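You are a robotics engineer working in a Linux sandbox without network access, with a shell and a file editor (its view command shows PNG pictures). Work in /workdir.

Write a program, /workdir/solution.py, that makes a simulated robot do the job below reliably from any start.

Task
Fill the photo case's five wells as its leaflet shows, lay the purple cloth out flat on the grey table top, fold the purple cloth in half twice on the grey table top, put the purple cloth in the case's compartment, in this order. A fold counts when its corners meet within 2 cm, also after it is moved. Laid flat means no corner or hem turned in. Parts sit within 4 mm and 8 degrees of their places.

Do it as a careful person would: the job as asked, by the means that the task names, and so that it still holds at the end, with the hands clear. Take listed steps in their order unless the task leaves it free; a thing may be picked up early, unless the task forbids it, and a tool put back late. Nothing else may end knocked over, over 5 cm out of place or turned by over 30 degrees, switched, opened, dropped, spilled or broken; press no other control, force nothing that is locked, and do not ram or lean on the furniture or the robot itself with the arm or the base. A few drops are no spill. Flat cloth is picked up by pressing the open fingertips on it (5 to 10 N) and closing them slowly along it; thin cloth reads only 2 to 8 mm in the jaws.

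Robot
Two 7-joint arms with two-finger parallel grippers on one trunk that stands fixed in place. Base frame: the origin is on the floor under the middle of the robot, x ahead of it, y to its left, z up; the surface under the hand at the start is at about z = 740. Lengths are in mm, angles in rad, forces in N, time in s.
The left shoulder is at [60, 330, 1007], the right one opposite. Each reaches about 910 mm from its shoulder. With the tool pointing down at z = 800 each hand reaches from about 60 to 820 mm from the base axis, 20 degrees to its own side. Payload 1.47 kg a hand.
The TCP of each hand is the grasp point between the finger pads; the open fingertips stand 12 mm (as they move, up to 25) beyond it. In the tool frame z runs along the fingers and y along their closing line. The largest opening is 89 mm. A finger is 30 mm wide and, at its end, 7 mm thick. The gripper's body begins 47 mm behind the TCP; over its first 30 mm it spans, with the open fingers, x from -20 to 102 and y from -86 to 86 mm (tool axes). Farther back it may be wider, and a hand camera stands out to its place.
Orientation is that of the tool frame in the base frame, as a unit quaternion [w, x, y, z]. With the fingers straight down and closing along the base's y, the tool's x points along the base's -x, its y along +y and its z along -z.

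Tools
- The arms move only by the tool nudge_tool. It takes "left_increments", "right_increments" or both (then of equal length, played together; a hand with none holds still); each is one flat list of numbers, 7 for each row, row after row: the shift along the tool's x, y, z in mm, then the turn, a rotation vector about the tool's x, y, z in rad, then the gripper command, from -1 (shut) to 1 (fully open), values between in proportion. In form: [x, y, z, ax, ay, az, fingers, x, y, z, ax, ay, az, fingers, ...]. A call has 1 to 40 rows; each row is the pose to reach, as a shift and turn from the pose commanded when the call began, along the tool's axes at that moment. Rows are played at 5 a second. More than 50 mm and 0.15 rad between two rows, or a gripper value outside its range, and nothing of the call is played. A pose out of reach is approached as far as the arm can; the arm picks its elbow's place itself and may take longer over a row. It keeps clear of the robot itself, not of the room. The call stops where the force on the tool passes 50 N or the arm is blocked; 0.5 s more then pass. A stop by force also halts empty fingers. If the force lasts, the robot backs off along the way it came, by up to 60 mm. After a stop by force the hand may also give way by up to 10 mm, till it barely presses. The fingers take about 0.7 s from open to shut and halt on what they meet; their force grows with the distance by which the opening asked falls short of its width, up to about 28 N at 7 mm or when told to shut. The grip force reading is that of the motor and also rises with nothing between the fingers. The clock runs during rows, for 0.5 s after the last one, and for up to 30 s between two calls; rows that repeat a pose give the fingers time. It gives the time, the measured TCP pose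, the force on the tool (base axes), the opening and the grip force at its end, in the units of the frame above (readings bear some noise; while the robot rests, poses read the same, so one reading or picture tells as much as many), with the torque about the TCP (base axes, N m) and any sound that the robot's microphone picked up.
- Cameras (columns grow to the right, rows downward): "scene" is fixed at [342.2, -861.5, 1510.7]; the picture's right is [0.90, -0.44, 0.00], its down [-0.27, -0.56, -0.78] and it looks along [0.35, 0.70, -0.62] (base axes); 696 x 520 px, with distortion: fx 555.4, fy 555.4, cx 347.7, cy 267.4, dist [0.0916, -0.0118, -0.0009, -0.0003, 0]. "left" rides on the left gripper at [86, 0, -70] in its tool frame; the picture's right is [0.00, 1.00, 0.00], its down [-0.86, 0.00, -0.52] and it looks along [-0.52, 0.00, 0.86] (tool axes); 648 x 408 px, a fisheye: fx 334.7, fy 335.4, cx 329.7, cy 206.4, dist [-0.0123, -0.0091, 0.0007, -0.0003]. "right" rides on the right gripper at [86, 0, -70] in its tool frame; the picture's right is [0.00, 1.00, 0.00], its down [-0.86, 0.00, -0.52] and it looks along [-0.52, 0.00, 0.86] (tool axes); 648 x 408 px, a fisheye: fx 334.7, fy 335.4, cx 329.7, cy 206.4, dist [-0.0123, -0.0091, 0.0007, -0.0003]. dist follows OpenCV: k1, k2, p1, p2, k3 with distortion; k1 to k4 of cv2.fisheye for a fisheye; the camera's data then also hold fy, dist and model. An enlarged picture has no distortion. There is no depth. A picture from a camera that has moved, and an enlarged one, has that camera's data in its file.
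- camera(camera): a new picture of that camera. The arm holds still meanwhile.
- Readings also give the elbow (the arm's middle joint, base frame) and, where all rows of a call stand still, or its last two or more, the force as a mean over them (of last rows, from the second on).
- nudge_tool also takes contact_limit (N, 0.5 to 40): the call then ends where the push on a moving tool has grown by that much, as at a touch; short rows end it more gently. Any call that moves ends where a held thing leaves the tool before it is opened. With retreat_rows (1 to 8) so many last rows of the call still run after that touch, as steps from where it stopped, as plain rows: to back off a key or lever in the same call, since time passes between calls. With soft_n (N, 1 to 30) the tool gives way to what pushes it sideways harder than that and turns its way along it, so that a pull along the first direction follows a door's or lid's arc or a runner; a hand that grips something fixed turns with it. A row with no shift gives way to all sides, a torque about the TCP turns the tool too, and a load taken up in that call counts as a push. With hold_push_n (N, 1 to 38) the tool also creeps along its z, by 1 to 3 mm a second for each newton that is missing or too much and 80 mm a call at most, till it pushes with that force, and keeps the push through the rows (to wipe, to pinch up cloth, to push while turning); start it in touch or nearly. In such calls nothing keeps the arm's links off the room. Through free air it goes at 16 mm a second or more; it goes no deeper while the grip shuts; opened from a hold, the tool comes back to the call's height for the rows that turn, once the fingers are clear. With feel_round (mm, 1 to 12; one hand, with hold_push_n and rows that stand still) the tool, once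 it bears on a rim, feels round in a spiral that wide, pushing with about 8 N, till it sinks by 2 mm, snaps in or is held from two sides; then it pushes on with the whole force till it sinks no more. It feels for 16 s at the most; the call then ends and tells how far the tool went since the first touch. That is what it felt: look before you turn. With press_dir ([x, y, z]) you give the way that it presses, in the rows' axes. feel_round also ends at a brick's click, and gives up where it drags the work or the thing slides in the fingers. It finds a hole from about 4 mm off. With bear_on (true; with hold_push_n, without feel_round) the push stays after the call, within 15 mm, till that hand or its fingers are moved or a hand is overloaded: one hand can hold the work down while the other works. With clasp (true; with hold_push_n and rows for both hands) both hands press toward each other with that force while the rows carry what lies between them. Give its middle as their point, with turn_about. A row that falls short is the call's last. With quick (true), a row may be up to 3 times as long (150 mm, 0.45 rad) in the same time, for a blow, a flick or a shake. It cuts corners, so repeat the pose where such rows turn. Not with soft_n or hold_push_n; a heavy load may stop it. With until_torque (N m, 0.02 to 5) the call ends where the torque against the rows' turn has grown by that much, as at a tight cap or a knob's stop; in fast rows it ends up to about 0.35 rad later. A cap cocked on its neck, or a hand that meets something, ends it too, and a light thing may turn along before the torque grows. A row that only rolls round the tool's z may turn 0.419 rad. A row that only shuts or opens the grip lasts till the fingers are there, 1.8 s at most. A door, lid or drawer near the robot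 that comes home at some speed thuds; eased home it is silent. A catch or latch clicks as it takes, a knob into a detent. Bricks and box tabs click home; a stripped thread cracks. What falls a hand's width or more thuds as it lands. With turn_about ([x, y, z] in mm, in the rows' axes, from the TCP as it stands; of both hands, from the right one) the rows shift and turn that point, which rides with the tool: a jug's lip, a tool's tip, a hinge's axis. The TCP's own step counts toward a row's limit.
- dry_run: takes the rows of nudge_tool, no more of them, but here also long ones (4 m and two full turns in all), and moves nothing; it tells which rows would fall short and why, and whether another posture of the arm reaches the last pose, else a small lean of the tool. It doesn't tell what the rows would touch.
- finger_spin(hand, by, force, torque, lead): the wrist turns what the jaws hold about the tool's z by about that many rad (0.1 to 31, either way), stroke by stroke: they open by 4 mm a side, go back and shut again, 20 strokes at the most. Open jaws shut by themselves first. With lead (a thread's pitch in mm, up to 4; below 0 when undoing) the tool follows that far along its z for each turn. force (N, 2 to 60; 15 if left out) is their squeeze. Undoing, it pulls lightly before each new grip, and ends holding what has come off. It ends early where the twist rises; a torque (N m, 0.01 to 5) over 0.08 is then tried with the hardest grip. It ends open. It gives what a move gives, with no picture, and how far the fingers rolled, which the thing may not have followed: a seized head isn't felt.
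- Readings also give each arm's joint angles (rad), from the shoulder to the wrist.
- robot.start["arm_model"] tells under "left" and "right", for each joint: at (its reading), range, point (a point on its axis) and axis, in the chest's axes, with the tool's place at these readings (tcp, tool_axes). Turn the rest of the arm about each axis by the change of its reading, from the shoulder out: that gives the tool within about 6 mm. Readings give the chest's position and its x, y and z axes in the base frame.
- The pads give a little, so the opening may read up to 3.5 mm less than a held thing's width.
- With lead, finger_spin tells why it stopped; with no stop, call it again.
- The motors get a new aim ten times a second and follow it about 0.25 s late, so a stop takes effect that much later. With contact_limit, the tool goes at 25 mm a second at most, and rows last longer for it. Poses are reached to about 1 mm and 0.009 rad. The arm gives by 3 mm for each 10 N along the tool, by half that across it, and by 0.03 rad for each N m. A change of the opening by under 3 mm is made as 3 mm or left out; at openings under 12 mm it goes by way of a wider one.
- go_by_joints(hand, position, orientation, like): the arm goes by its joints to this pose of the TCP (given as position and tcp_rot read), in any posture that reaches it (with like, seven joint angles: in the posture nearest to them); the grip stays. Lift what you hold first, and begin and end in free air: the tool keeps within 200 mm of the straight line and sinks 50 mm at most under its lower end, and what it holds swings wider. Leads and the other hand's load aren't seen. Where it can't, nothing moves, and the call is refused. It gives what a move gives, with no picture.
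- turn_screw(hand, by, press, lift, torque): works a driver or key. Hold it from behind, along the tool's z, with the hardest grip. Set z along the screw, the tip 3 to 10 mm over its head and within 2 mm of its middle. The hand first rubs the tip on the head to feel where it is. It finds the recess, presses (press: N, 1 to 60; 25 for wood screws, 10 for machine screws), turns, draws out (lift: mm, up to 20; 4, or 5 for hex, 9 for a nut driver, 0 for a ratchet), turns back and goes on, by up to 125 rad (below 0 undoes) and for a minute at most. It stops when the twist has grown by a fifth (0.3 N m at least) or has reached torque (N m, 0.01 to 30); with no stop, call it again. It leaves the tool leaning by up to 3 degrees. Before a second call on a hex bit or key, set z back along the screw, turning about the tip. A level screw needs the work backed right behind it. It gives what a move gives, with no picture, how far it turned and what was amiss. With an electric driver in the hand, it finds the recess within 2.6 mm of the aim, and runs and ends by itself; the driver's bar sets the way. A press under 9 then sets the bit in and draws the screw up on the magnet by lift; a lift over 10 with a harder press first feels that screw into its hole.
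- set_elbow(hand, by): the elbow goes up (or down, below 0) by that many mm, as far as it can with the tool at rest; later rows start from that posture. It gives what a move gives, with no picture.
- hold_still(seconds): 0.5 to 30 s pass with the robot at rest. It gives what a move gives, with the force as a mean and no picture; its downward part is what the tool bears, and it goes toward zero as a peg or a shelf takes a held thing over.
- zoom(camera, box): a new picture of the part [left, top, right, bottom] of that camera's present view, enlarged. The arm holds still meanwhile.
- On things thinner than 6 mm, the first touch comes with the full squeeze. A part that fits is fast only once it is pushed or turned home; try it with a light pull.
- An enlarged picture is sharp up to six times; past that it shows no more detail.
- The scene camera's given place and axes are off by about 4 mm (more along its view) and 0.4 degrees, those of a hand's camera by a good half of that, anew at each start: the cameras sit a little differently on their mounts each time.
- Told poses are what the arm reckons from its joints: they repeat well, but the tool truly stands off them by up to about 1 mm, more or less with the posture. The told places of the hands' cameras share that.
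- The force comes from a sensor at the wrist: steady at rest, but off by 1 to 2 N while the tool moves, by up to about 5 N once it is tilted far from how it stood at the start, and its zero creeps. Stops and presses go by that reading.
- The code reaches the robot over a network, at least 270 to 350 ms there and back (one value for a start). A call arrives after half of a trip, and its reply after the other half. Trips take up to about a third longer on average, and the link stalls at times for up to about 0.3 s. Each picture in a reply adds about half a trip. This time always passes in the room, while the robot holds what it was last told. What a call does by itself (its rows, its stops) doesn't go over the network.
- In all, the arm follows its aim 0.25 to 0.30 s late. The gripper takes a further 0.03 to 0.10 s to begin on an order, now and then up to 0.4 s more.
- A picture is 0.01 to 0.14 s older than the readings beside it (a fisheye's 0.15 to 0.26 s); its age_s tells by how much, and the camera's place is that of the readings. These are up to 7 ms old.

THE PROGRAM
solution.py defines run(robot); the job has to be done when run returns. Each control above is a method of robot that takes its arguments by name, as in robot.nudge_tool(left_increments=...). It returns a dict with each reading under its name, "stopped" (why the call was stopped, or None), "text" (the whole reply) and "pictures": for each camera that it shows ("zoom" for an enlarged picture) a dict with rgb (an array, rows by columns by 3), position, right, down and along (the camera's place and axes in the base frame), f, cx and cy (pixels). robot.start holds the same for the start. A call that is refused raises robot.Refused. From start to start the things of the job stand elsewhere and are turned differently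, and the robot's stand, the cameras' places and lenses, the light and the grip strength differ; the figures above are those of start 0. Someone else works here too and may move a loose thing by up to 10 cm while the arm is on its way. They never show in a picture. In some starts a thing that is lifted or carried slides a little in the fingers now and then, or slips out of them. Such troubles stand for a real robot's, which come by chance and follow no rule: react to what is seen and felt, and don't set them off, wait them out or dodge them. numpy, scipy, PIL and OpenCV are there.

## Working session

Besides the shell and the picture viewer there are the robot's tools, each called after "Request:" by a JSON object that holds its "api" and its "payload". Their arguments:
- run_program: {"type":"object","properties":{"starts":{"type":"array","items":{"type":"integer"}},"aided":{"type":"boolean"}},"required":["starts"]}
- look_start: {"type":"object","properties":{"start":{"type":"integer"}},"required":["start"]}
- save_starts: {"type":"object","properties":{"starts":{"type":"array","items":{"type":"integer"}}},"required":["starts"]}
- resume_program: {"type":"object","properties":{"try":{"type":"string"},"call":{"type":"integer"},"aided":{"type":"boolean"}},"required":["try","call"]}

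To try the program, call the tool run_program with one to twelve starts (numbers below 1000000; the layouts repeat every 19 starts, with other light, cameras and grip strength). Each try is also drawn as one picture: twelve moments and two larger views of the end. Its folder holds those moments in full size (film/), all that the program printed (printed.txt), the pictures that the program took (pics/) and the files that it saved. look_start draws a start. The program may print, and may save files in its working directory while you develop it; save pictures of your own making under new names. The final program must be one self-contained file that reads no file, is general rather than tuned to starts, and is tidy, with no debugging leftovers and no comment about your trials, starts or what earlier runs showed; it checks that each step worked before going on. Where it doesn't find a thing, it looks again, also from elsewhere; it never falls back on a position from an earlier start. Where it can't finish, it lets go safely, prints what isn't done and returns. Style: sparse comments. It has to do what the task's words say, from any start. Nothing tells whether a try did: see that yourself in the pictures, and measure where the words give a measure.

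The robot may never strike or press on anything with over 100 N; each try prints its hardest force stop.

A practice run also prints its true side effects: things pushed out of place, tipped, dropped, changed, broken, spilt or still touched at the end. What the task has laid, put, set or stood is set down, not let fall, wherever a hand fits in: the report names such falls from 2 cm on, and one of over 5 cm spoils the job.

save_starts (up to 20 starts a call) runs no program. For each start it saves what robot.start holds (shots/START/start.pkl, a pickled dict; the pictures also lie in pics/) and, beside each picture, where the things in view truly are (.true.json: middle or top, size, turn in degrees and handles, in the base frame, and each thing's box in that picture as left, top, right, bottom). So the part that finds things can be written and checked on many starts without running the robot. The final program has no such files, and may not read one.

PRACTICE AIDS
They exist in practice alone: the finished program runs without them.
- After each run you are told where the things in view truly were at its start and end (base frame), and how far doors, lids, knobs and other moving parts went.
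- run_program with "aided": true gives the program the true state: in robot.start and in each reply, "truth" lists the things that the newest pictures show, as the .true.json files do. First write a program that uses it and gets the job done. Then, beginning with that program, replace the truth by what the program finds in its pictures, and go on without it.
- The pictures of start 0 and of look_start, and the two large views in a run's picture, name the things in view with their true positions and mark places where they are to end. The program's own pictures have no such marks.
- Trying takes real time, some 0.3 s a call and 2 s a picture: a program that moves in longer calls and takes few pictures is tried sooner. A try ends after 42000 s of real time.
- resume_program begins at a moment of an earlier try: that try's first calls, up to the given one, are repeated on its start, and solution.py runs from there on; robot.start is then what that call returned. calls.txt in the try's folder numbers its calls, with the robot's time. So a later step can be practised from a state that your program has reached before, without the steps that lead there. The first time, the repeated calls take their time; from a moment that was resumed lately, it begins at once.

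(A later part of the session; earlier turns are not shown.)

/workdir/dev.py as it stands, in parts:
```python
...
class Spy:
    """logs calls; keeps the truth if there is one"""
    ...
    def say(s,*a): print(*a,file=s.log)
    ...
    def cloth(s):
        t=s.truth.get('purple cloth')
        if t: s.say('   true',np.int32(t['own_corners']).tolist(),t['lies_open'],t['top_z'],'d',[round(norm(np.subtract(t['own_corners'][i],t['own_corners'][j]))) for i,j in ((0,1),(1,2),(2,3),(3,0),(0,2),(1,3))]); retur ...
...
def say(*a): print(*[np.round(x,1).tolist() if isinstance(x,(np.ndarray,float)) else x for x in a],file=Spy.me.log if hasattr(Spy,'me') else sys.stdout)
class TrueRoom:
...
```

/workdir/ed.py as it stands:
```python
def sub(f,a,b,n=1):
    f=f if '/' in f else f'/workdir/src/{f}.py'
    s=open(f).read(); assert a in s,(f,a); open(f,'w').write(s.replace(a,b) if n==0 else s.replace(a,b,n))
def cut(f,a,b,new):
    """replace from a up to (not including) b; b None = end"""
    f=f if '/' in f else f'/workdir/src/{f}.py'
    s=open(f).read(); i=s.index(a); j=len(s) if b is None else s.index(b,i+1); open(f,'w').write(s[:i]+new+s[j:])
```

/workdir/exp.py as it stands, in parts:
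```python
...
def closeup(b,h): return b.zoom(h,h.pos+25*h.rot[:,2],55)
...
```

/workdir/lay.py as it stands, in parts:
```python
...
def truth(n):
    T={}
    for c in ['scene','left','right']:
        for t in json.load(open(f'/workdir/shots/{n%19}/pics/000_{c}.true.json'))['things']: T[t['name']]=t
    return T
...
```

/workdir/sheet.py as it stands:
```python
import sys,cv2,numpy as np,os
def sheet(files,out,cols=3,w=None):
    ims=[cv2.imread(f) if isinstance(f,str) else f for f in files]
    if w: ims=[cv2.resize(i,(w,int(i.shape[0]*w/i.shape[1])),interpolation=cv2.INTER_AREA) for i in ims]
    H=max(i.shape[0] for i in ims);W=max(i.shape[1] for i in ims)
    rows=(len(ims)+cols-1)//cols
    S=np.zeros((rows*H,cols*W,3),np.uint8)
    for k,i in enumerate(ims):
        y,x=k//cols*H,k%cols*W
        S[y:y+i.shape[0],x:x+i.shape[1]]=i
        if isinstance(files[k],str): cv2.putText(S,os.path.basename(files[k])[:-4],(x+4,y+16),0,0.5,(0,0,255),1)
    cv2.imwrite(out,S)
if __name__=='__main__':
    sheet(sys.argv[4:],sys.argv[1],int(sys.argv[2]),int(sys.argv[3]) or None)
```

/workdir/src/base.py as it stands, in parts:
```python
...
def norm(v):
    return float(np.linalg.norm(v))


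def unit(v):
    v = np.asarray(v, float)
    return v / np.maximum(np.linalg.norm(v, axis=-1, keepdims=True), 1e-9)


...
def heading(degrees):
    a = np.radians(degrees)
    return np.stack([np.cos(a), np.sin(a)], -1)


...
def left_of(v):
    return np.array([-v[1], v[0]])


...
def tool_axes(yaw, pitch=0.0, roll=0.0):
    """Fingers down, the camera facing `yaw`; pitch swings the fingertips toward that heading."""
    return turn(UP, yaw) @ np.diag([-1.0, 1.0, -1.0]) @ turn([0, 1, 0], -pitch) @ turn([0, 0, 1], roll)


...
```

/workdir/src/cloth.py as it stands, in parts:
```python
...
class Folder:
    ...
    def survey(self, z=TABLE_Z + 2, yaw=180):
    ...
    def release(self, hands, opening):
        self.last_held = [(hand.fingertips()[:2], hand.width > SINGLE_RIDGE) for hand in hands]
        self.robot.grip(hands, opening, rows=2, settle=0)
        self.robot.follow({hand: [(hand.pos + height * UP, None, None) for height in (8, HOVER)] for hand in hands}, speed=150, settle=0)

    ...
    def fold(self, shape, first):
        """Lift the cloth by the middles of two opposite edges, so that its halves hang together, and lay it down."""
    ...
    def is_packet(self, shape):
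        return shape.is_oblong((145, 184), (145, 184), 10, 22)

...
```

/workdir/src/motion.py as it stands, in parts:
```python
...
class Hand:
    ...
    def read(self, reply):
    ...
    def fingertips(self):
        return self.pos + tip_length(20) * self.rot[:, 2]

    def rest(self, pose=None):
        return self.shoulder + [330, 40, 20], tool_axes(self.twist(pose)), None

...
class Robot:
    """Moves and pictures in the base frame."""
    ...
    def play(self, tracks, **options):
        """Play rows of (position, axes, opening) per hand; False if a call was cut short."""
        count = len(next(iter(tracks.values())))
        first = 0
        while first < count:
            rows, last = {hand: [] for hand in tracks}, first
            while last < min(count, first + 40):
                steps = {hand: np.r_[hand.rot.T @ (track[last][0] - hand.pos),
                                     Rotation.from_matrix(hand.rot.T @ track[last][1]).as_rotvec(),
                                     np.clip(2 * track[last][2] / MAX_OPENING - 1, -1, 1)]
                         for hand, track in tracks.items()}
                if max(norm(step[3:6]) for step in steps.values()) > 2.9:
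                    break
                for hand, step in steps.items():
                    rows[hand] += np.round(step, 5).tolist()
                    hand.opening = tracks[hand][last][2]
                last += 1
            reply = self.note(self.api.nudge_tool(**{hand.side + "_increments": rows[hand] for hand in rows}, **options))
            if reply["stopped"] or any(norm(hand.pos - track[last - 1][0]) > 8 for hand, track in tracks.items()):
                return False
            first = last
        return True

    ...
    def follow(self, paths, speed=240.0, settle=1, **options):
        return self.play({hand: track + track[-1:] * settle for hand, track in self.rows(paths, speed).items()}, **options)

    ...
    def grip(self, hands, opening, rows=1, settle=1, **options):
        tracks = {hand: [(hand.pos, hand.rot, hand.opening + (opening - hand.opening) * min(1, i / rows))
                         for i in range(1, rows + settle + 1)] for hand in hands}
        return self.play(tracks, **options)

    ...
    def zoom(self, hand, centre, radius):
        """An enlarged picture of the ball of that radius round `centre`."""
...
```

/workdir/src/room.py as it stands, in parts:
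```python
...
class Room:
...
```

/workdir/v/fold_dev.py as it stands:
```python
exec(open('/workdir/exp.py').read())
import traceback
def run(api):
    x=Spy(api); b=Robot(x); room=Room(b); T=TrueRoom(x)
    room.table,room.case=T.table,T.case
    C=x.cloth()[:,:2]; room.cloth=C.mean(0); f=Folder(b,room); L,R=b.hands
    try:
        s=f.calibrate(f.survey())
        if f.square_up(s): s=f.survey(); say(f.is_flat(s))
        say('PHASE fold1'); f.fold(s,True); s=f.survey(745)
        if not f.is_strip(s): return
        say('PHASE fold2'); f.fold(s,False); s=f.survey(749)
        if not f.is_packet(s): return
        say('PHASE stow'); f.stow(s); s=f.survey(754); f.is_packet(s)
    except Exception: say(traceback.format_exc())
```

```bash
/workdir/ll
```

```text
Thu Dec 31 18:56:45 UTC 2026
== runs/034_start13
   true [[631,298,741],[304,370,741],[212,44,741],[542,-26,741]] 0.97 748 d [335,339,337,336,490,462]
survey [423.9,171.9] 98.9 [([543,-25],0),([631,297],0),([310,375],0.2),([217,45],0)] [339,331,337,344]
   true [[631,298,741],[304,370,741],[212,44,741],[542,-26,741]] 0.97 748 d [335,339,337,336,490,462]
survey [421.9,171.9] 98.7 [([542,-25],0),([628,297],0),([309,375],0.3),([215,44],0)] [339,331,337,343]
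   true [[631,298,741],[304,370,741],[212,44,741],[542,-26,741]] 0.97 748 d [335,339,337,336,490,462]
  left mount [-0.9,-0.2,-0.4]
  diagonals 463.7 489.9
   true [[629,300,741],[296,384,741],[219,51,741],[550,-35,741]] 0.99 747 d [343,342,342,344,480,490]
survey [425.4,171.2] 99.1 [([551,-38],0),([626,296],0),([302,383],0.2),([224,49],0)] [341,338,335,335]
   true [[627,296,741],[301,378,741],[221,48,741],[549,-38,741]] 0.97 747 d [336,340,339,343,476,484]
  oblong [334.7,335.4,338.3,341] 3 4.1969 -3.5969
True
PHASE fold1
  way 0 [('r',[393,29],77),('l',[458,313],77)] -13 -> [560,135] 0 
  pinched [2,2]
   true [[612,303,741],[320,374,741],[240,37,741],[532,-33,741]] 0.89 762 d [301,346,300,345,457,459]
   true [[393,307,741],[382,304,741],[384,-40,741],[394,-36,741]] 0.45 793 d [11,344,11,343,347,340]
survey [489,133.8] 49.8 [([575,-40],0.6),([574,304],0.1),([407,308],0.1),([409,-39],0)] [343,172,338,164]
   true [[410,305,741],[406,304,741],[406,-39,741],[423,-40,741]] 0.5 758 d [4,343,17,345,344,344]
  oblong [163.7,171.9,337.8,343.2] 3 6 -9.993799
PHASE fold2
  way 1.8 [('l',[425,135],359),('r',[550,133],179)] 269 -> [485,-20] 270 
  pinched [3.5,4.8]
   true [[406,284,741],[401,281,741],[409,-18,741],[423,-22,741]] 0.45 762 d [6,299,15,306,302,304]
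   true [[396,159,742],[395,155,742],[393,144,741],[406,149,742]] 0.22 796 d [4,11,14,14,15,13]
survey [484.3,50.6] 25.1 [([405,-37],0),([570,-33],0),([565,138],0),([394,133],0.2)] [168,167,171,172]
   true [[397,133,742],[396,129,743],[393,116,741],[407,123,742]] 0.25 759 d [4,13,16,14,17,13]
  oblong [166.9,168.3,171.2,171.6] 2 3 -4.9968996
PHASE stow
  stow 0 right -89 [[488,-25,763],[490,-88,839],[491,-159,830],[486,-229,798]]
  pinched [12]
   true [[400,120,742],[400,111,743],[395,106,741],[409,113,741]] 0.25 766 d [9,7,16,11,15,9]
   true [[409,-74,758],[400,-101,746],[403,-81,746],[416,-76,746]] 0.25 791 d [31,20,14,14,15,30]
survey [483.8,-179.4] 25.7 [([559,-273],0),([578,-107],0),([409,-82],0.1),([395,-260],0)] [167,168,176,178]
   true [[414,-82,747],[403,-111,746],[407,-92,746],[420,-87,746]] 0.26 774 d [31,19,14,8,12,29]
  oblong [167.4,167.5,175.8,177.5] 3 2.8 -8.5907
0
```

```bash
cd /workdir; cat surveys.py; python3 surveys.py '034*' 600 3 6; sed 's/ q\[[^]]*\]//g' runs/034_start13/log.txt | grep "^\[" | tail -11 | cut -c1-150
```

```text
"""surveys.py RUNGLOB size [first last]: one row per start"""
exec(open('dev.py').read())
rows=[]; S=int(sys.argv[2]); sl=slice(*map(int,sys.argv[3:5])) if len(sys.argv)>4 else slice(int(sys.argv[3]),None) if len(sys.argv)>3 else slice(None)
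for d in sorted(sum((glob.glob(f'runs/{g}') for g in sys.argv[1].split(',')),[]),key=lambda d:(d[5:8],int(d.split('start')[-1]))):
    ims=[]; L=open(d+'/log.txt').read().split('\n')
    for a,l in zip(L,L[1:]):
        if not l.startswith('survey'): continue
        v=load(f"{d}/pk/{int(a[1:a.index(']')]):03d}.pkl")
        c=v.on_plane(v.size/2,742)[:2]; r=max(norm(v.on_plane(v.size*[0,.5],742)[:2]-c),150)
        g=np.linspace(r,-r,2*S); P=at(np.dstack(np.meshgrid(c[0]+g,c[1]+g,indexing='ij')),742)
        im=cv2.remap(v.rgb[:,:,::-1].copy(),np.float32(v.project(P)),None,cv2.INTER_LINEAR); im=np.uint8(255*(im/255)**0.8)
        if 'purple cloth' in v.truth:
            for q in v.truth['purple cloth']['own_corners']: cv2.circle(im,(int(S-(q[1]-c[1])/r*S),int(S-(q[0]-c[0])/r*S)),4,(0,255,0),-1)
        im=cv2.resize(im,(S,S),interpolation=cv2.INTER_AREA); cv2.putText(im,f"{d.split('start')[-1]}:{v.n}",(2,12),0,.45,(0,0,255),1); ims.append(im)
    rows.append(ims[sl])
n=max(map(len,rows)); rows=[r+[np.zeros((S,S,3),np.uint8)]*(n-len(r)) for r in rows]
cv2.imwrite('v/a.png',np.hstack([np.vstack(r) for r in rows]) if len(rows)>n else np.vstack([np.hstack(r) for r in rows]))
[47] camera {camera: right} real=1.6/506
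[48] {right: 15, contact_limit: 5} real=11.5/517 t=227.7 R[488.1,-24.4,765.4] F[-0.5,0.4,0.6] w50.5 !! ["stopped in row 15 (right hand): the force on 
[49] {right: 9, hold_push_n: 8.0} real=30.2/548 t=231.4 R[490.1,-23.7,767.2] F[-0.7,-1.1,7.9] w12.0
[50] {right: 2} real=10.0/558 t=232.7 R[485.4,-25.5,775.2] F[-0.5,0.4,-0.2] w11.5
[51] {right: 12} real=23.0/581 t=236.1 R[484.8,-229.5,799.7] F[-0.5,0.4,-0.2] w11.5
[52] {right: 8, contact_limit: 6} real=14.7/595 t=238.5 R[481.6,-252.8,780.4] F[-0.5,0.4,0.1] w11.5
[53] {right: 2} real=9.3/605 t=240.1 R[481.7,-252.7,780.5] F[-0.4,0.4,0.0] w35.5
[54] {right: 4} real=3.6/608 t=241.7 R[482.2,-253.0,851.7] F[-0.4,0.4,0.0] w35.5
[55] {left: 8, right: 8} real=3.2/611 t=244.4 L[390.2,369.8,1026.9] F[0.2,0.2,0.2] w88.8 R[440.6,-185.3,1139.2] F[-0.6,0.3,-0.2] w88.5
[56] camera {camera: right} real=1.2/613
[57] zoom {camera: right, box: [242.0, 96.0, 408.0, 262.0]} real=1.4/614
```

View /workdir/v/a.png

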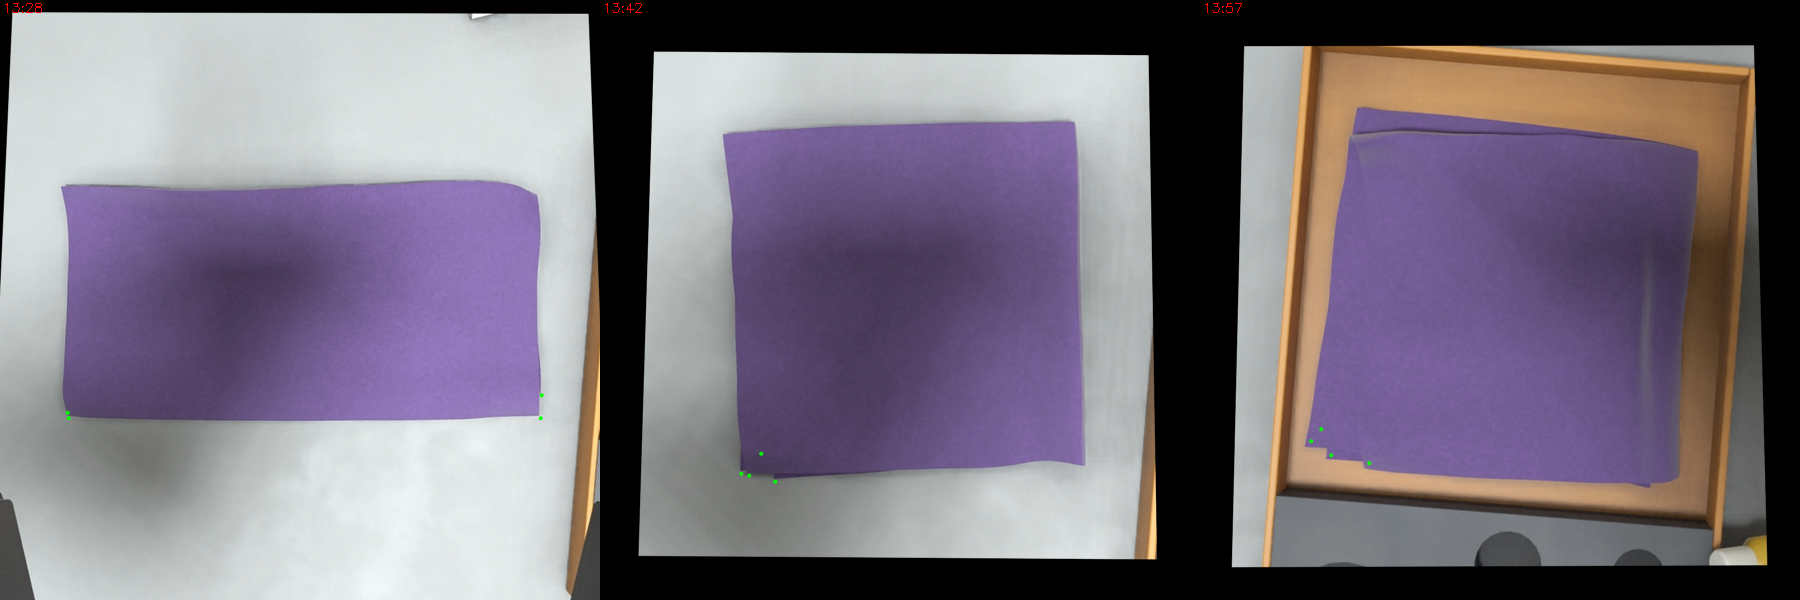

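```bash
cd /workdir && cat > v/head.py <<'EOF'
exec(open('/workdir/exp.py').read())
import traceback
def setup(api):
    global x,b,room,f,L,R
    x=Spy(api); b=Robot(x); room=Room(b); T=TrueRoom(x)
    room.table,room.case=T.table,T.case; room.check_case=lambda v:0; room.look_for_case=lambda:0
    C=x.cloth()[:,:2]; room.cloth=np.array(x.truth['purple cloth']['centre'][:2]); f=Folder(b,room); L,R=b.hands
def rep(n,hands=()):
    t=x.truth['purple cloth']; C=np.array(t['own_corners']); a=heading(f.ahead); m=C.mean(0); D=C-m
    say(n,'at',m.round(),'fwd',(D[:,:2]@a).round(),'lat',(D[:,:2]@left_of(a)).round(),'z',D[:,2].round(),'max',round(np.linalg.norm(C[:,None]-C,axis=2).max()),'top',t['top_z'],L.width,R.width)
    for h in hands: closeup(b,h)
def run(api):
    setup(api)
    try: go()
    except Exception: say(traceback.format_exc())
EOF
cat > solution.py <<'EOF'
exec(open('/workdir/v/head.py').read())
def go():
    def lay(route,first,opening):
        H=list(route); n=len(route[H[0]]); rep('pinched',H)
        b.follow({h:route[h][1:n-4] for h in H},speed=150); rep('hang',H)
        b.follow({h:route[h][n-4:n-2] for h in H},speed=150); rep('h100',H)
        b.follow({h:route[h][n-2:n-1] for h in H},speed=150); rep('h36',H)
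        b.follow({h:route[h][n-1:] for h in H},speed=25); rep('end',H)
        a=at(heading(f.ahead),0)
        b.follow({h:[(h.pos+25*a,None,None)] for h in H},speed=250); rep('tug')
        b.grip(H,opening,rows=2); rep('open',H)
        f.release(H,opening); rep('done')
    f.lay=lay
    s=f.survey(745); f.fold(s,False)
EOF
```

```text
(no output)
```

Request:
{"api": "resume_program", "payload": {"try": "034_start13", "call": 28, "aided": true}}

```text
start 13: the program ran to its end; ended at 137 s after 28 calls; force stops 0; side effects: none; picture: runs/035_start13/film.png
truly, at the start (base frame, mm): orange photo case middle [437.0, -180.0, 753.0], turned -95.0 degrees; puck light middle [522.0, -393.0, 765.0], turned -111.0 degrees; macro lens middle [273.0, -375.0, 768.0], turned -90.0 degrees; ball head middle [337.0, -375.0, 777.0], turned -90.0 degrees; putty pot middle [448.0, -403.0, 767.0], turned -139.0 degrees; lens spray middle [362.0, -307.0, 762.0], turned -140.0 degrees; purple cloth middle [389.0, 92.0, 757.0], its own corners [[389.0, 211.0, 741.0], [443.0, 95.0, 741.0], [311.0, -6.0, 789.0], [334.0, 15.0, 753.0]], 22% lying open; grey table top top [599.0, -10.0, 740.0], turned 90.0 degrees; case's compartment top [493.0, -184.0, 745.0], turned -95.0 degrees; narrow plywood board middle [405.0, -375.0, 744.0], turned -90.0 degrees
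truly, at the end (base frame, mm): orange photo case middle [437.0, -181.0, 753.0], turned -94.0 degrees; puck light middle [522.0, -393.0, 765.0], turned -111.0 degrees; macro lens middle [273.0, -375.0, 768.0], turned -90.0 degrees; ball head middle [337.0, -375.0, 777.0], turned -90.0 degrees; putty pot middle [448.0, -403.0, 767.0], turned -139.0 degrees; lens spray middle [363.0, -307.0, 763.0], turned -139.0 degrees; purple cloth middle [496.0, 36.0, 742.0], its own corners [[672.0, 118.0, 741.0], [334.0, 117.0, 742.0], [321.0, 118.0, 741.0], [661.0, 108.0, 741.0]], 52% lying open; grey table top top [599.0, -10.0, 740.0], turned 90.0 degrees; case's compartment top [493.0, -185.0, 745.0], turned -94.0 degrees; photo kit leaflet middle [835.0, -172.0, 873.0], turned -77.0 degrees; narrow plywood board middle [405.0, -375.0, 744.0], turned -90.0 degrees
```

```bash
cd /workdir; ./ll; head -3 runs/034_start13/calls.txt | cut -c1-100; wc -l runs/034_start13/calls.txt; ls runs/035*/pk; cat pk.py
```

```text
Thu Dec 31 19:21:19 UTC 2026
== runs/035_start13
   true [[631,298,741],[304,370,741],[212,44,741],[542,-26,741]] 0.97 748 d [335,339,337,336,490,462]
survey [424.3,172] 97.7 [([543,-24],0),([630,296],0),([312,374],0.2),([218,45],0)] [337,329,335,341]
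   true [[631,298,741],[304,370,741],[212,44,741],[542,-26,741]] 0.97 748 d [335,339,337,336,490,462]
  way 0.2 [('l',[569,140],-192),('r',[283,203],-12)] -102 -> [500,-10] 270 
  pinched [2,2]
   true [[631,280,741],[300,353,741],[217,66,741],[547,-10,741]] 0.88 759 d [339,299,339,302,466,439]
pinched at [422,171,741] fwd [-112,-180,111,180] lat [204,-124,-205,126] z [0,0,0,0] max 466 top 767 2 2
hang at [497,189,758] fwd [-12,-6,0,18] lat [174,-161,-172,158] z [-2,3,-3,1] max 346 top 929 2 2
h100 at [496,186,742] fwd [-6,-9,5,10] lat [174,-162,-176,164] z [-1,-1,3,-1] max 350 top 854 2 2
h36 at [496,164,741] fwd [-7,-7,6,8] lat [176,-161,-178,164] z [0,0,0,0] max 354 top 793 2 2
end at [497,138,741] fwd [-7,-4,5,7] lat [175,-162,-178,164] z [0,0,0,0] max 353 top 767 2 2
tug at [497,115,741] fwd [-3,-2,-3,8] lat [176,-163,-176,164] z [-0,1,-0,-0] max 352 top 767 2 2
open at [497,115,741] fwd [-3,-2,-3,7] lat [175,-163,-176,164] z [-0,1,-0,-0] max 351 top 756 34 34
done at [497,115,741] fwd [-3,-2,-3,7] lat [175,-163,-176,164] z [-0,1,-0,-0] max 351 top 756 34 34
0
1 3.3 s nudge_tool
2 3.6 s camera
3 4.0 s camera
89 runs/034_start13/calls.txt
002.pkl
003.pkl
005.pkl
009.pkl
010.pkl
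012.pkl
013.pkl
015.pkl
016.pkl
018.pkl
019.pkl
021.pkl
022.pkl
025.pkl
026.pkl
"""pk.py run cols width [n...]  -> v/a.png"""
import sys,glob,pickle,cv2
from sheet import sheet
d=sorted(glob.glob(f'runs/{sys.argv[1]}*'))[-1]
ns=[]
for a in sys.argv[4:]:
    ns+=list(range(int(a.split('-')[0]),int(a.split('-')[1])+1)) if '-' in a else [int(a)]
ims=[]
for f in sorted(glob.glob(d+'/pk/*.pkl')):
    if ns and int(f.split('/')[-1][:-4]) not in ns: continue
    q=pickle.load(open(f,'rb'))
    im=cv2.imdecode(q['rgb'],1)[:,:,::-1].copy(); cv2.putText(im,f"{q['n']} {q['side']}",(5,28),0,1,(0,0,255),2); ims.append(im)
sheet(ims,'v/a.png',int(sys.argv[2]),int(sys.argv[3]) or None); print(d,len(ims))
```

Request:
{"api": "resume_program", "payload": {"try": "034_start13", "call": 60, "aided": true}}

```text
start 13: the program ran to its end; ended at 214 s after 29 calls; force stops 0; side effects: none; picture: runs/036_start13/film.png
truly, at the start (base frame, mm): orange photo case middle [437.0, -180.0, 753.0], turned -95.0 degrees; puck light middle [522.0, -393.0, 765.0], turned -111.0 degrees; macro lens middle [273.0, -375.0, 768.0], turned -90.0 degrees; ball head middle [337.0, -375.0, 777.0], turned -90.0 degrees; putty pot middle [448.0, -403.0, 767.0], turned -139.0 degrees; lens spray middle [362.0, -307.0, 762.0], turned -140.0 degrees; purple cloth middle [389.0, 92.0, 757.0], its own corners [[389.0, 211.0, 741.0], [443.0, 95.0, 741.0], [311.0, -6.0, 789.0], [334.0, 15.0, 753.0]], 22% lying open; grey table top top [599.0, -10.0, 740.0], turned 90.0 degrees; case's compartment top [493.0, -184.0, 745.0], turned -95.0 degrees; narrow plywood board middle [405.0, -375.0, 744.0], turned -90.0 degrees
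truly, at the end (base frame, mm): orange photo case middle [436.0, -187.0, 753.0], turned -95.0 degrees; puck light middle [522.0, -393.0, 765.0], turned -111.0 degrees; macro lens middle [273.0, -375.0, 768.0], turned -90.0 degrees; ball head middle [337.0, -375.0, 777.0], turned -90.0 degrees; putty pot middle [448.0, -403.0, 767.0], turned -139.0 degrees; lens spray middle [362.0, -308.0, 764.0], turned -136.0 degrees; purple cloth middle [480.0, 22.0, 744.0], its own corners [[398.0, 108.0, 743.0], [397.0, 104.0, 743.0], [391.0, 92.0, 741.0], [407.0, 98.0, 742.0]], 26% lying open; grey table top top [599.0, -10.0, 740.0], turned 90.0 degrees; case's compartment top [492.0, -192.0, 745.0], turned -95.0 degrees; photo kit leaflet middle [835.0, -172.0, 873.0], turned -77.0 degrees; narrow plywood board middle [405.0, -375.0, 744.0], turned -90.0 degrees
```

```bash
cd /workdir; ./ll; python3 pk.py 036 4 450 9 12 15 18 21 25 10 13 16 19 22 26
```

```text
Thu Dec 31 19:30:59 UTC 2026
== runs/036_start13
   true [[410,305,741],[406,304,741],[406,-39,741],[423,-40,741]] 0.5 758 d [4,343,17,345,344,344]
survey [490.2,133.4] 49.7 [([575,-39],0.5),([575,303],0),([408,308],0.1),([410,-39],0)] [343,172,338,163]
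   true [[410,305,741],[406,304,741],[406,-39,741],[423,-40,741]] 0.5 758 d [4,343,17,345,344,344]
  way 1.8 [('l',[427,135],358),('r',[552,132],178)] 268 -> [485,-20] 270 
  pinched [4.5,5.5]
   true [[405,282,741],[401,279,741],[403,-15,741],[420,-22,741]] 0.46 762 d [5,294,18,304,297,302]
pinched at [406,135,741] fwd [-152,-149,148,153] lat [2,-3,-7,8] z [0,0,0,0] max 305 top 773 2.8 3.2
hang at [403,169,760] fwd [-6,-6,11,2] lat [-0,-2,-6,9] z [-4,4,2,-2] max 19 top 933 2.8 3.2
h100 at [398,162,741] fwd [-9,-7,11,5] lat [-0,-3,-6,10] z [0,0,0,0] max 21 top 858 2.8 3.2
h36 at [398,152,742] fwd [-8,-4,9,4] lat [-0,-2,-7,9] z [1,1,-1,-0] max 18 top 796 2.8 3.2
end at [400,126,742] fwd [-8,-3,9,2] lat [-1,-2,-7,10] z [1,1,-1,-0] max 18 top 774 3.2 3.2
tug at [399,102,742] fwd [-8,-3,9,2] lat [0,-2,-8,9] z [1,1,-1,-0] max 18 top 774 3.2 3.2
open at [398,100,742] fwd [-8,-3,9,2] lat [-0,-1,-7,9] z [1,1,-1,-0] max 18 top 766 34 34
done at [398,100,742] fwd [-8,-3,9,2] lat [-0,-1,-7,9] z [1,1,-1,-0] max 18 top 766 34 34
0
runs/036_start13 6
```

View /workdir/v/a.png

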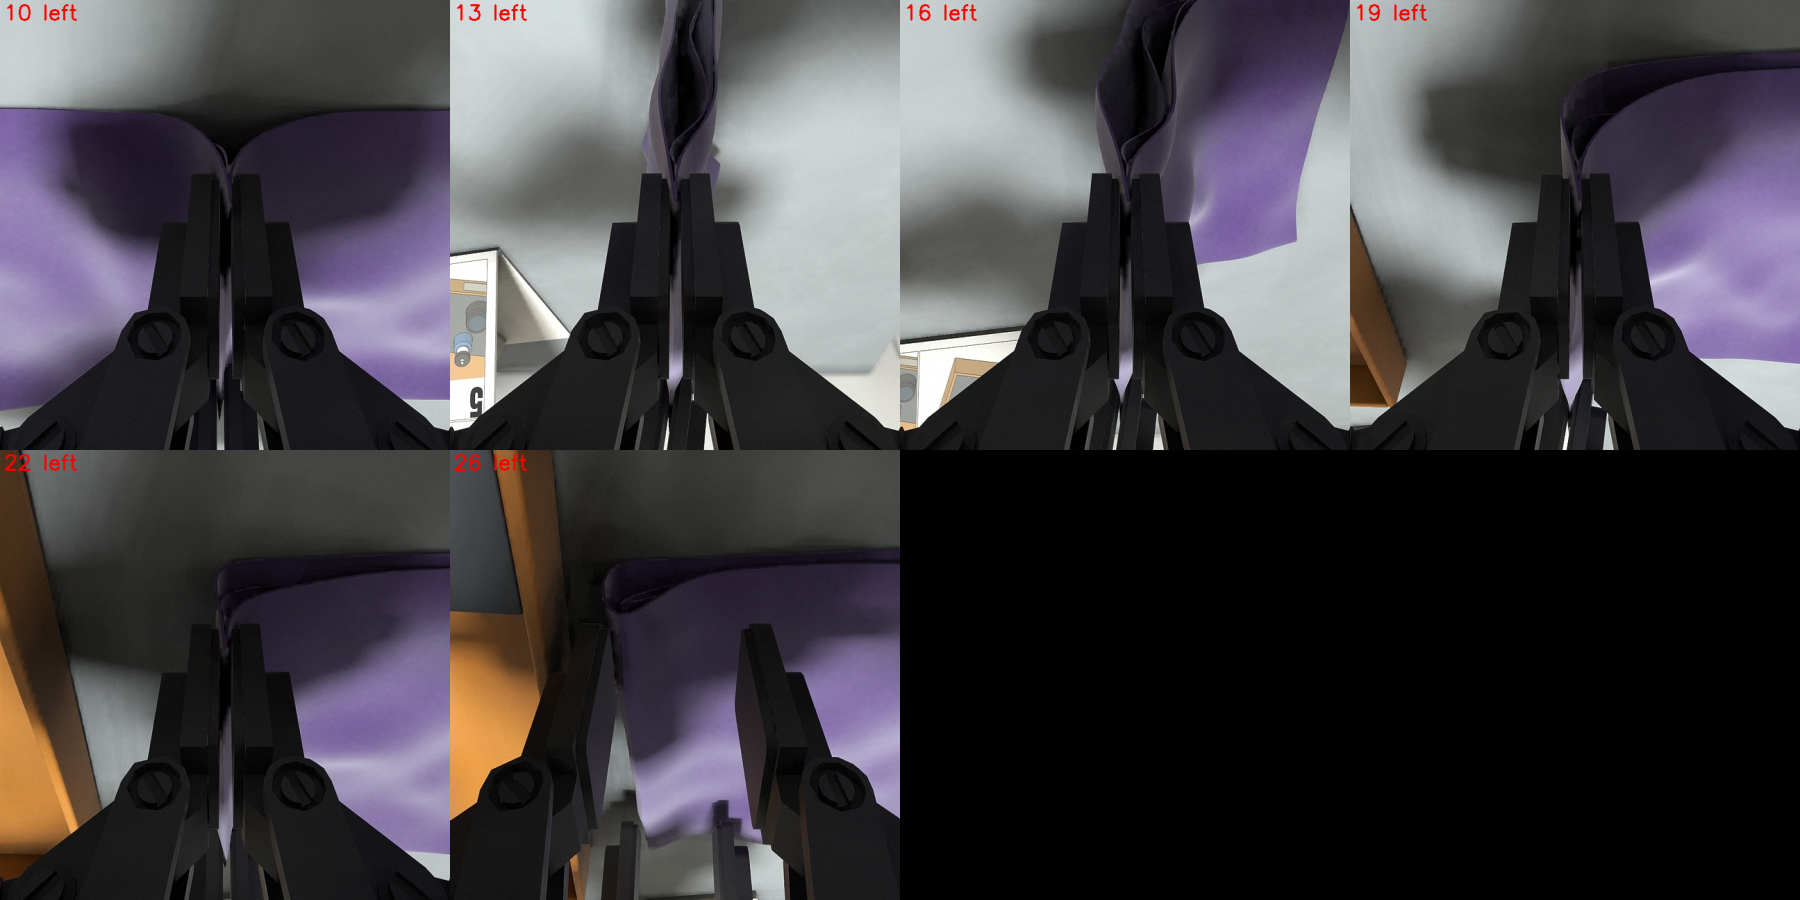

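```bash
cd /workdir && cat > solution.py <<'EOF'
exec(open('/workdir/v/head.py').read())
def go():
    def lay(route,first,opening):
        H=list(route); n=len(route[H[0]]); rep('pinched'); a=at(heading(f.ahead),0)
        route={h:[(p-25*a,r,o) for p,r,o in route[h]] for h in H}
        b.follow({h:route[h][1:n-1] for h in H},speed=150); rep('h36')
        b.follow({h:route[h][n-1:] for h in H},speed=50); rep('h10')
        for i in range(3):
            b.follow({h:[(h.pos-3*UP,None,None)] for h in H},speed=25); rep(f'h{7-3*i} {L.force[2]} {R.force[2]}',H[:i//2])
        b.follow({h:[(h.pos+10*a+12*UP,None,None)] for h in H},speed=50); rep('up',H[:1])
        b.grip(H,44,rows=2); rep('open',H[:1])
        f.release(H,44); rep('done')
    f.lay=lay
    s=f.survey(745); f.fold(s,False); f.is_packet(f.survey(749))
EOF
```

```text
(no output)
```

Request:
{"api": "resume_program", "payload": {"try": "034_start13", "call": 60, "aided": true}}

```text
start 13: the program ran to its end; ended at 207 s after 16 calls; force stops 0; side effects: none; picture: runs/037_start13/film.png
truly, at the start (base frame, mm): orange photo case middle [437.0, -180.0, 753.0], turned -95.0 degrees; puck light middle [522.0, -393.0, 765.0], turned -111.0 degrees; macro lens middle [273.0, -375.0, 768.0], turned -90.0 degrees; ball head middle [337.0, -375.0, 777.0], turned -90.0 degrees; putty pot middle [448.0, -403.0, 767.0], turned -139.0 degrees; lens spray middle [362.0, -307.0, 762.0], turned -140.0 degrees; purple cloth middle [389.0, 92.0, 757.0], its own corners [[389.0, 211.0, 741.0], [443.0, 95.0, 741.0], [311.0, -6.0, 789.0], [334.0, 15.0, 753.0]], 22% lying open; grey table top top [599.0, -10.0, 740.0], turned 90.0 degrees; case's compartment top [493.0, -184.0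, 745.0], turned -95.0 degrees; narrow plywood board middle [405.0, -375.0, 744.0], turned -90.0 degrees
truly, at the end (base frame, mm): orange photo case middle [437.0, -180.0, 753.0], turned -95.0 degrees; puck light middle [522.0, -393.0, 765.0], turned -111.0 degrees; macro lens middle [273.0, -375.0, 768.0], turned -90.0 degrees; ball head middle [337.0, -375.0, 777.0], turned -90.0 degrees; putty pot middle [448.0, -403.0, 767.0], turned -139.0 degrees; lens spray middle [362.0, -307.0, 762.0], turned -140.0 degrees; purple cloth middle [485.0, 133.0, 743.0], its own corners [[408.0, 288.0, 741.0], [404.0, 286.0, 741.0], [400.0, -18.0, 741.0], [411.0, -19.0, 741.0]], 46% lying open; grey table top top [599.0, -10.0, 740.0], turned 90.0 degrees; case's compartment top [493.0, -184.0, 745.0], turned -95.0 degrees; narrow plywood board middle [405.0, -375.0, 744.0], turned -90.0 degrees; cross coupler middle [545.0, -535.0, 753.0], turned -45.0 degrees; nylon spacer middle [640.0, -530.0, 758.0], turned -90.0 degrees
```

```bash
cd /workdir; ./ll | tail -n +7
```

```text
  pinched [2.8,4.8]
   true [[404,283,741],[400,281,741],[407,-18,741],[422,-23,741]] 0.45 763 d [4,299,16,307,301,305]
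survey [489.7,133.8] 44.6 [([572,-24],0.2),([574,286],0),([407,288],0.1),([404,-16],0)] [302,170,305,167]
   true [[408,288,741],[404,286,741],[400,-18,741],[411,-19,741]] 0.46 762 d [4,304,11,307,306,305]
  oblong [167.5,169.7,301.9,305.4] 3 4.9968996 -6.3938
0
```

```bash
cd /workdir; for r in 034 036 037; do sed 's/ q\[[^]]*\]//g; s/real=[^ ]*//' runs/${r}_start13/log.txt | grep -v "true\|match" | grep -A9 "way 1.8" | grep "^\[" | cut -c1-210 | tail -n +3; echo; done; python3 surveys.py '037*' 600
```

```text
[31] camera {camera: left} 
[32] {left: 15, right: 15, contact_limit: 5}  t=179.8 L[420.9,136.1,767.0] F[-0.1,-0.2,1.6] w48.0 R[551.2,132.9,765.4] F[-0.4,0.2,-0.3] w48.0 !! ["stopped in row 15 (left hand): the force on the tool changed by
[33] {left: 9, right: 9, hold_push_n: 8.0}  t=188.0 L[422.6,134.6,768.4] F[0.3,0.5,9.3] w3.5 R[552.6,135.0,766.3] F[-1.1,-0.2,7.9] w4.8
[34] {left: 2, right: 2}  t=189.7 L[419.8,136.7,780.0] F[0.4,0.3,-0.1] w2.8 R[548.6,131.5,774.4] F[-0.3,0.2,-0.2] w4.5
[35] {left: 17, right: 17}  t=194.1 L[418.1,15.9,802.7] F[0.5,0.4,-0.1] w2.8 R[547.0,11.0,800.9] F[-0.4,0.3,-0.5] w4.5

[6] camera {camera: left} 
[7] {left: 15, right: 15, contact_limit: 5}  t=182.4 L[424.0,135.7,767.5] F[0.4,0.3,1.0] w48.0 R[552.2,132.1,764.7] F[-0.5,0.2,0.6] w48.0 !! ["stopped in row 15 (left hand): the force on the tool changed by as 
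[8] {left: 9, right: 9, hold_push_n: 8.0}  t=190.6 L[425.9,134.3,768.8] F[0.3,1.3,9.3] w4.5 R[553.5,133.2,766.2] F[-0.7,-0.2,8.2] w5.5
[9] {left: 2, right: 2}  t=192.3 L[421.0,136.2,779.5] F[0.7,0.4,0.0] w2.8 R[550.0,130.9,774.4] F[-0.5,0.3,-0.4] w3.2
[10] zoom {camera: left, box: [194.0, 127.0, 466.0, 395.0]} 

[6] camera {camera: left} 
[7] {left: 15, right: 15, contact_limit: 5}  t=181.9 L[421.9,134.7,767.4] F[0.4,0.3,1.3] w48.0 R[552.3,132.5,764.9] F[-0.3,0.3,0.4] w48.0 !! ["stopped in row 15 (left hand): the force on the tool changed by as 
[8] {left: 9, right: 9, hold_push_n: 8.0}  t=189.7 L[423.3,133.4,768.7] F[0.2,0.8,8.9] w2.8 R[553.2,133.7,766.1] F[-0.8,-0.4,7.8] w4.8
[9] {left: 2, right: 2}  t=190.9 L[420.6,136.8,779.5] F[0.4,0.1,-0.2] w2.8 R[549.0,130.3,773.5] F[-0.3,0.4,-0.4] w4.5
[10] {left: 2, right: 2, contact_limit: 5}  t=192.2 L[422.1,134.6,770.4] F[0.3,0.3,0.2] w2.8 R[552.6,131.6,768.7] F[0.1,-0.3,-0.2] w4.5
[11] {left: 2, right: 2}  t=194.2 L[421.9,134.7,770.4] F[0.3,0.3,0.0] w48.0 R[552.3,132.1,769.2] F[-0.4,0.1,-0.3] w47.5
```

View /workdir/v/a.png

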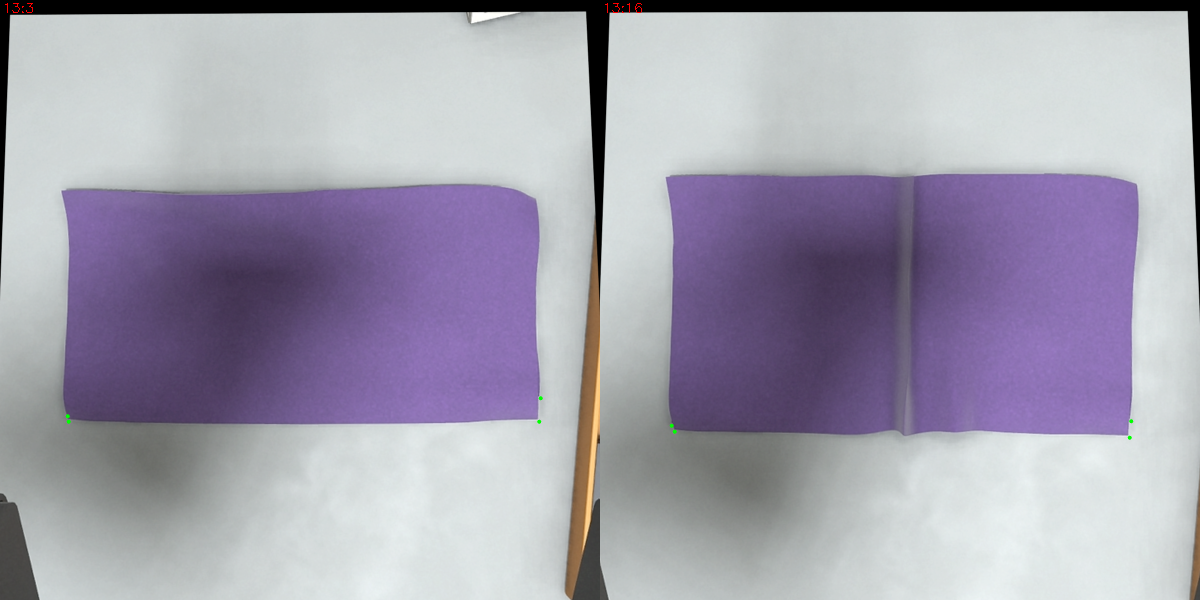

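```bash
cd /workdir
python3 - <<'EOF'
exec(open('/workdir/ed.py').read())
sub('motion','track[last - 1][0]) > 8 for','track[last - 1][0]) > 16 for')
sub('./solution.py',"f.release(H,44); rep('done')","""f.release(H,44); rep('done')
        c=at(L.fingertips()-22*unit(R.pos-L.pos)-20*a,748); Q=tool_axes(L.yaw(),-35)
        b.follow({L:[(c-Q@[0,0,85]+15*UP,Q,89)],R:[R.rest()]}); b.zoom(L,c,55)""")
EOF
```

```text
(no output)
```

Request:
{"api": "resume_program", "payload": {"try": "034_start13", "call": 60, "aided": true}}

```text
start 13: the program ran to its end; ended at 220 s after 27 calls; force stops 0; side effects: none; picture: runs/038_start13/film.png
truly, at the start (base frame, mm): orange photo case middle [437.0, -180.0, 753.0], turned -95.0 degrees; puck light middle [522.0, -393.0, 765.0], turned -111.0 degrees; macro lens middle [273.0, -375.0, 768.0], turned -90.0 degrees; ball head middle [337.0, -375.0, 777.0], turned -90.0 degrees; putty pot middle [448.0, -403.0, 767.0], turned -139.0 degrees; lens spray middle [362.0, -307.0, 762.0], turned -140.0 degrees; purple cloth middle [389.0, 92.0, 757.0], its own corners [[389.0, 211.0, 741.0], [443.0, 95.0, 741.0], [311.0, -6.0, 789.0], [334.0, 15.0, 753.0]], 22% lying open; grey table top top [599.0, -10.0, 740.0], turned 90.0 degrees; case's compartment top [493.0, -184.0, 745.0], turned -95.0 degrees; narrow plywood board middle [405.0, -375.0, 744.0], turned -90.0 degrees
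truly, at the end (base frame, mm): orange photo case middle [437.0, -180.0, 753.0], turned -95.0 degrees; puck light middle [522.0, -393.0, 765.0], turned -111.0 degrees; macro lens middle [273.0, -375.0, 768.0], turned -90.0 degrees; ball head middle [337.0, -375.0, 777.0], turned -90.0 degrees; putty pot middle [448.0, -403.0, 767.0], turned -139.0 degrees; lens spray middle [362.0, -307.0, 762.0], turned -140.0 degrees; purple cloth middle [479.0, 62.0, 743.0], its own corners [[394.0, 144.0, 742.0], [394.0, 139.0, 743.0], [390.0, 132.0, 741.0], [404.0, 139.0, 741.0]], 26% lying open; grey table top top [599.0, -10.0, 740.0], turned 90.0 degrees; case's compartment top [493.0, -184.0, 745.0], turned -95.0 degrees; narrow plywood board middle [405.0, -375.0, 744.0], turned -90.0 degrees; cross coupler middle [545.0, -535.0, 753.0], turned -45.0 degrees; nylon spacer middle [640.0, -530.0, 758.0], turned -90.0 degrees
```

```bash
cd /workdir; ./ll | tail -n +7; python3 pk.py 038 4 450 14-40
```

```text
  pinched [3.2,4]
   true [[406,284,741],[401,279,741],[409,-19,741],[424,-24,741]] 0.45 762 d [7,298,16,309,303,304]
pinched at [405,136,741] fwd [-152,-148,148,152] lat [4,-2,-8,6] z [0,0,0,0] max 305 top 773 3.2 4
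h36 at [399,178,742] fwd [-7,-3,8,2] lat [-2,-3,-5,9] z [0,0,-0,-0] max 15 top 796 3.2 4
h10 at [398,150,742] fwd [-6,-1,8,0] lat [-2,-2,-5,8] z [0,1,-1,-1] max 16 top 774 3.2 4.5
h7 8.4 0.4 at [398,150,742] fwd [-6,-1,8,0] lat [-1,-2,-5,9] z [0,1,-1,-1] max 16 top 773 3.2 4.5
h4 12.4 0.6 at [398,150,742] fwd [-6,-2,7,1] lat [-1,-2,-5,9] z [0,1,-1,0] max 15 top 773 3.2 4.5
h1 14.5 2.3 at [398,149,742] fwd [-5,-1,6,-0] lat [-2,-2,-5,9] z [0,1,-1,-1] max 15 top 771 3.5 4.5
up at [396,138,742] fwd [-5,-1,6,-0] lat [-2,-2,-5,8] z [0,1,-1,-1] max 15 top 775 2.8 4
open at [396,138,742] fwd [-6,-0,7,-1] lat [-2,-2,-5,8] z [0,1,-1,-1] max 16 top 758 44 44
done at [396,138,742] fwd [-6,-0,7,-1] lat [-2,-2,-5,8] z [0,1,-1,-1] max 16 top 758 44 44
survey [483.1,61.5] 25.3 [([569,-21],0),([564,150],0),([394,143],0.1),([402,-25],0)] [169,168,171,172]
   true [[394,144,742],[394,139,743],[390,132,741],[404,139,741]] 0.26 758 d [5,8,16,11,13,10]
  oblong [168.5,168.8,171.2,172] 2 3 -5
0
runs/038_start13 6
```

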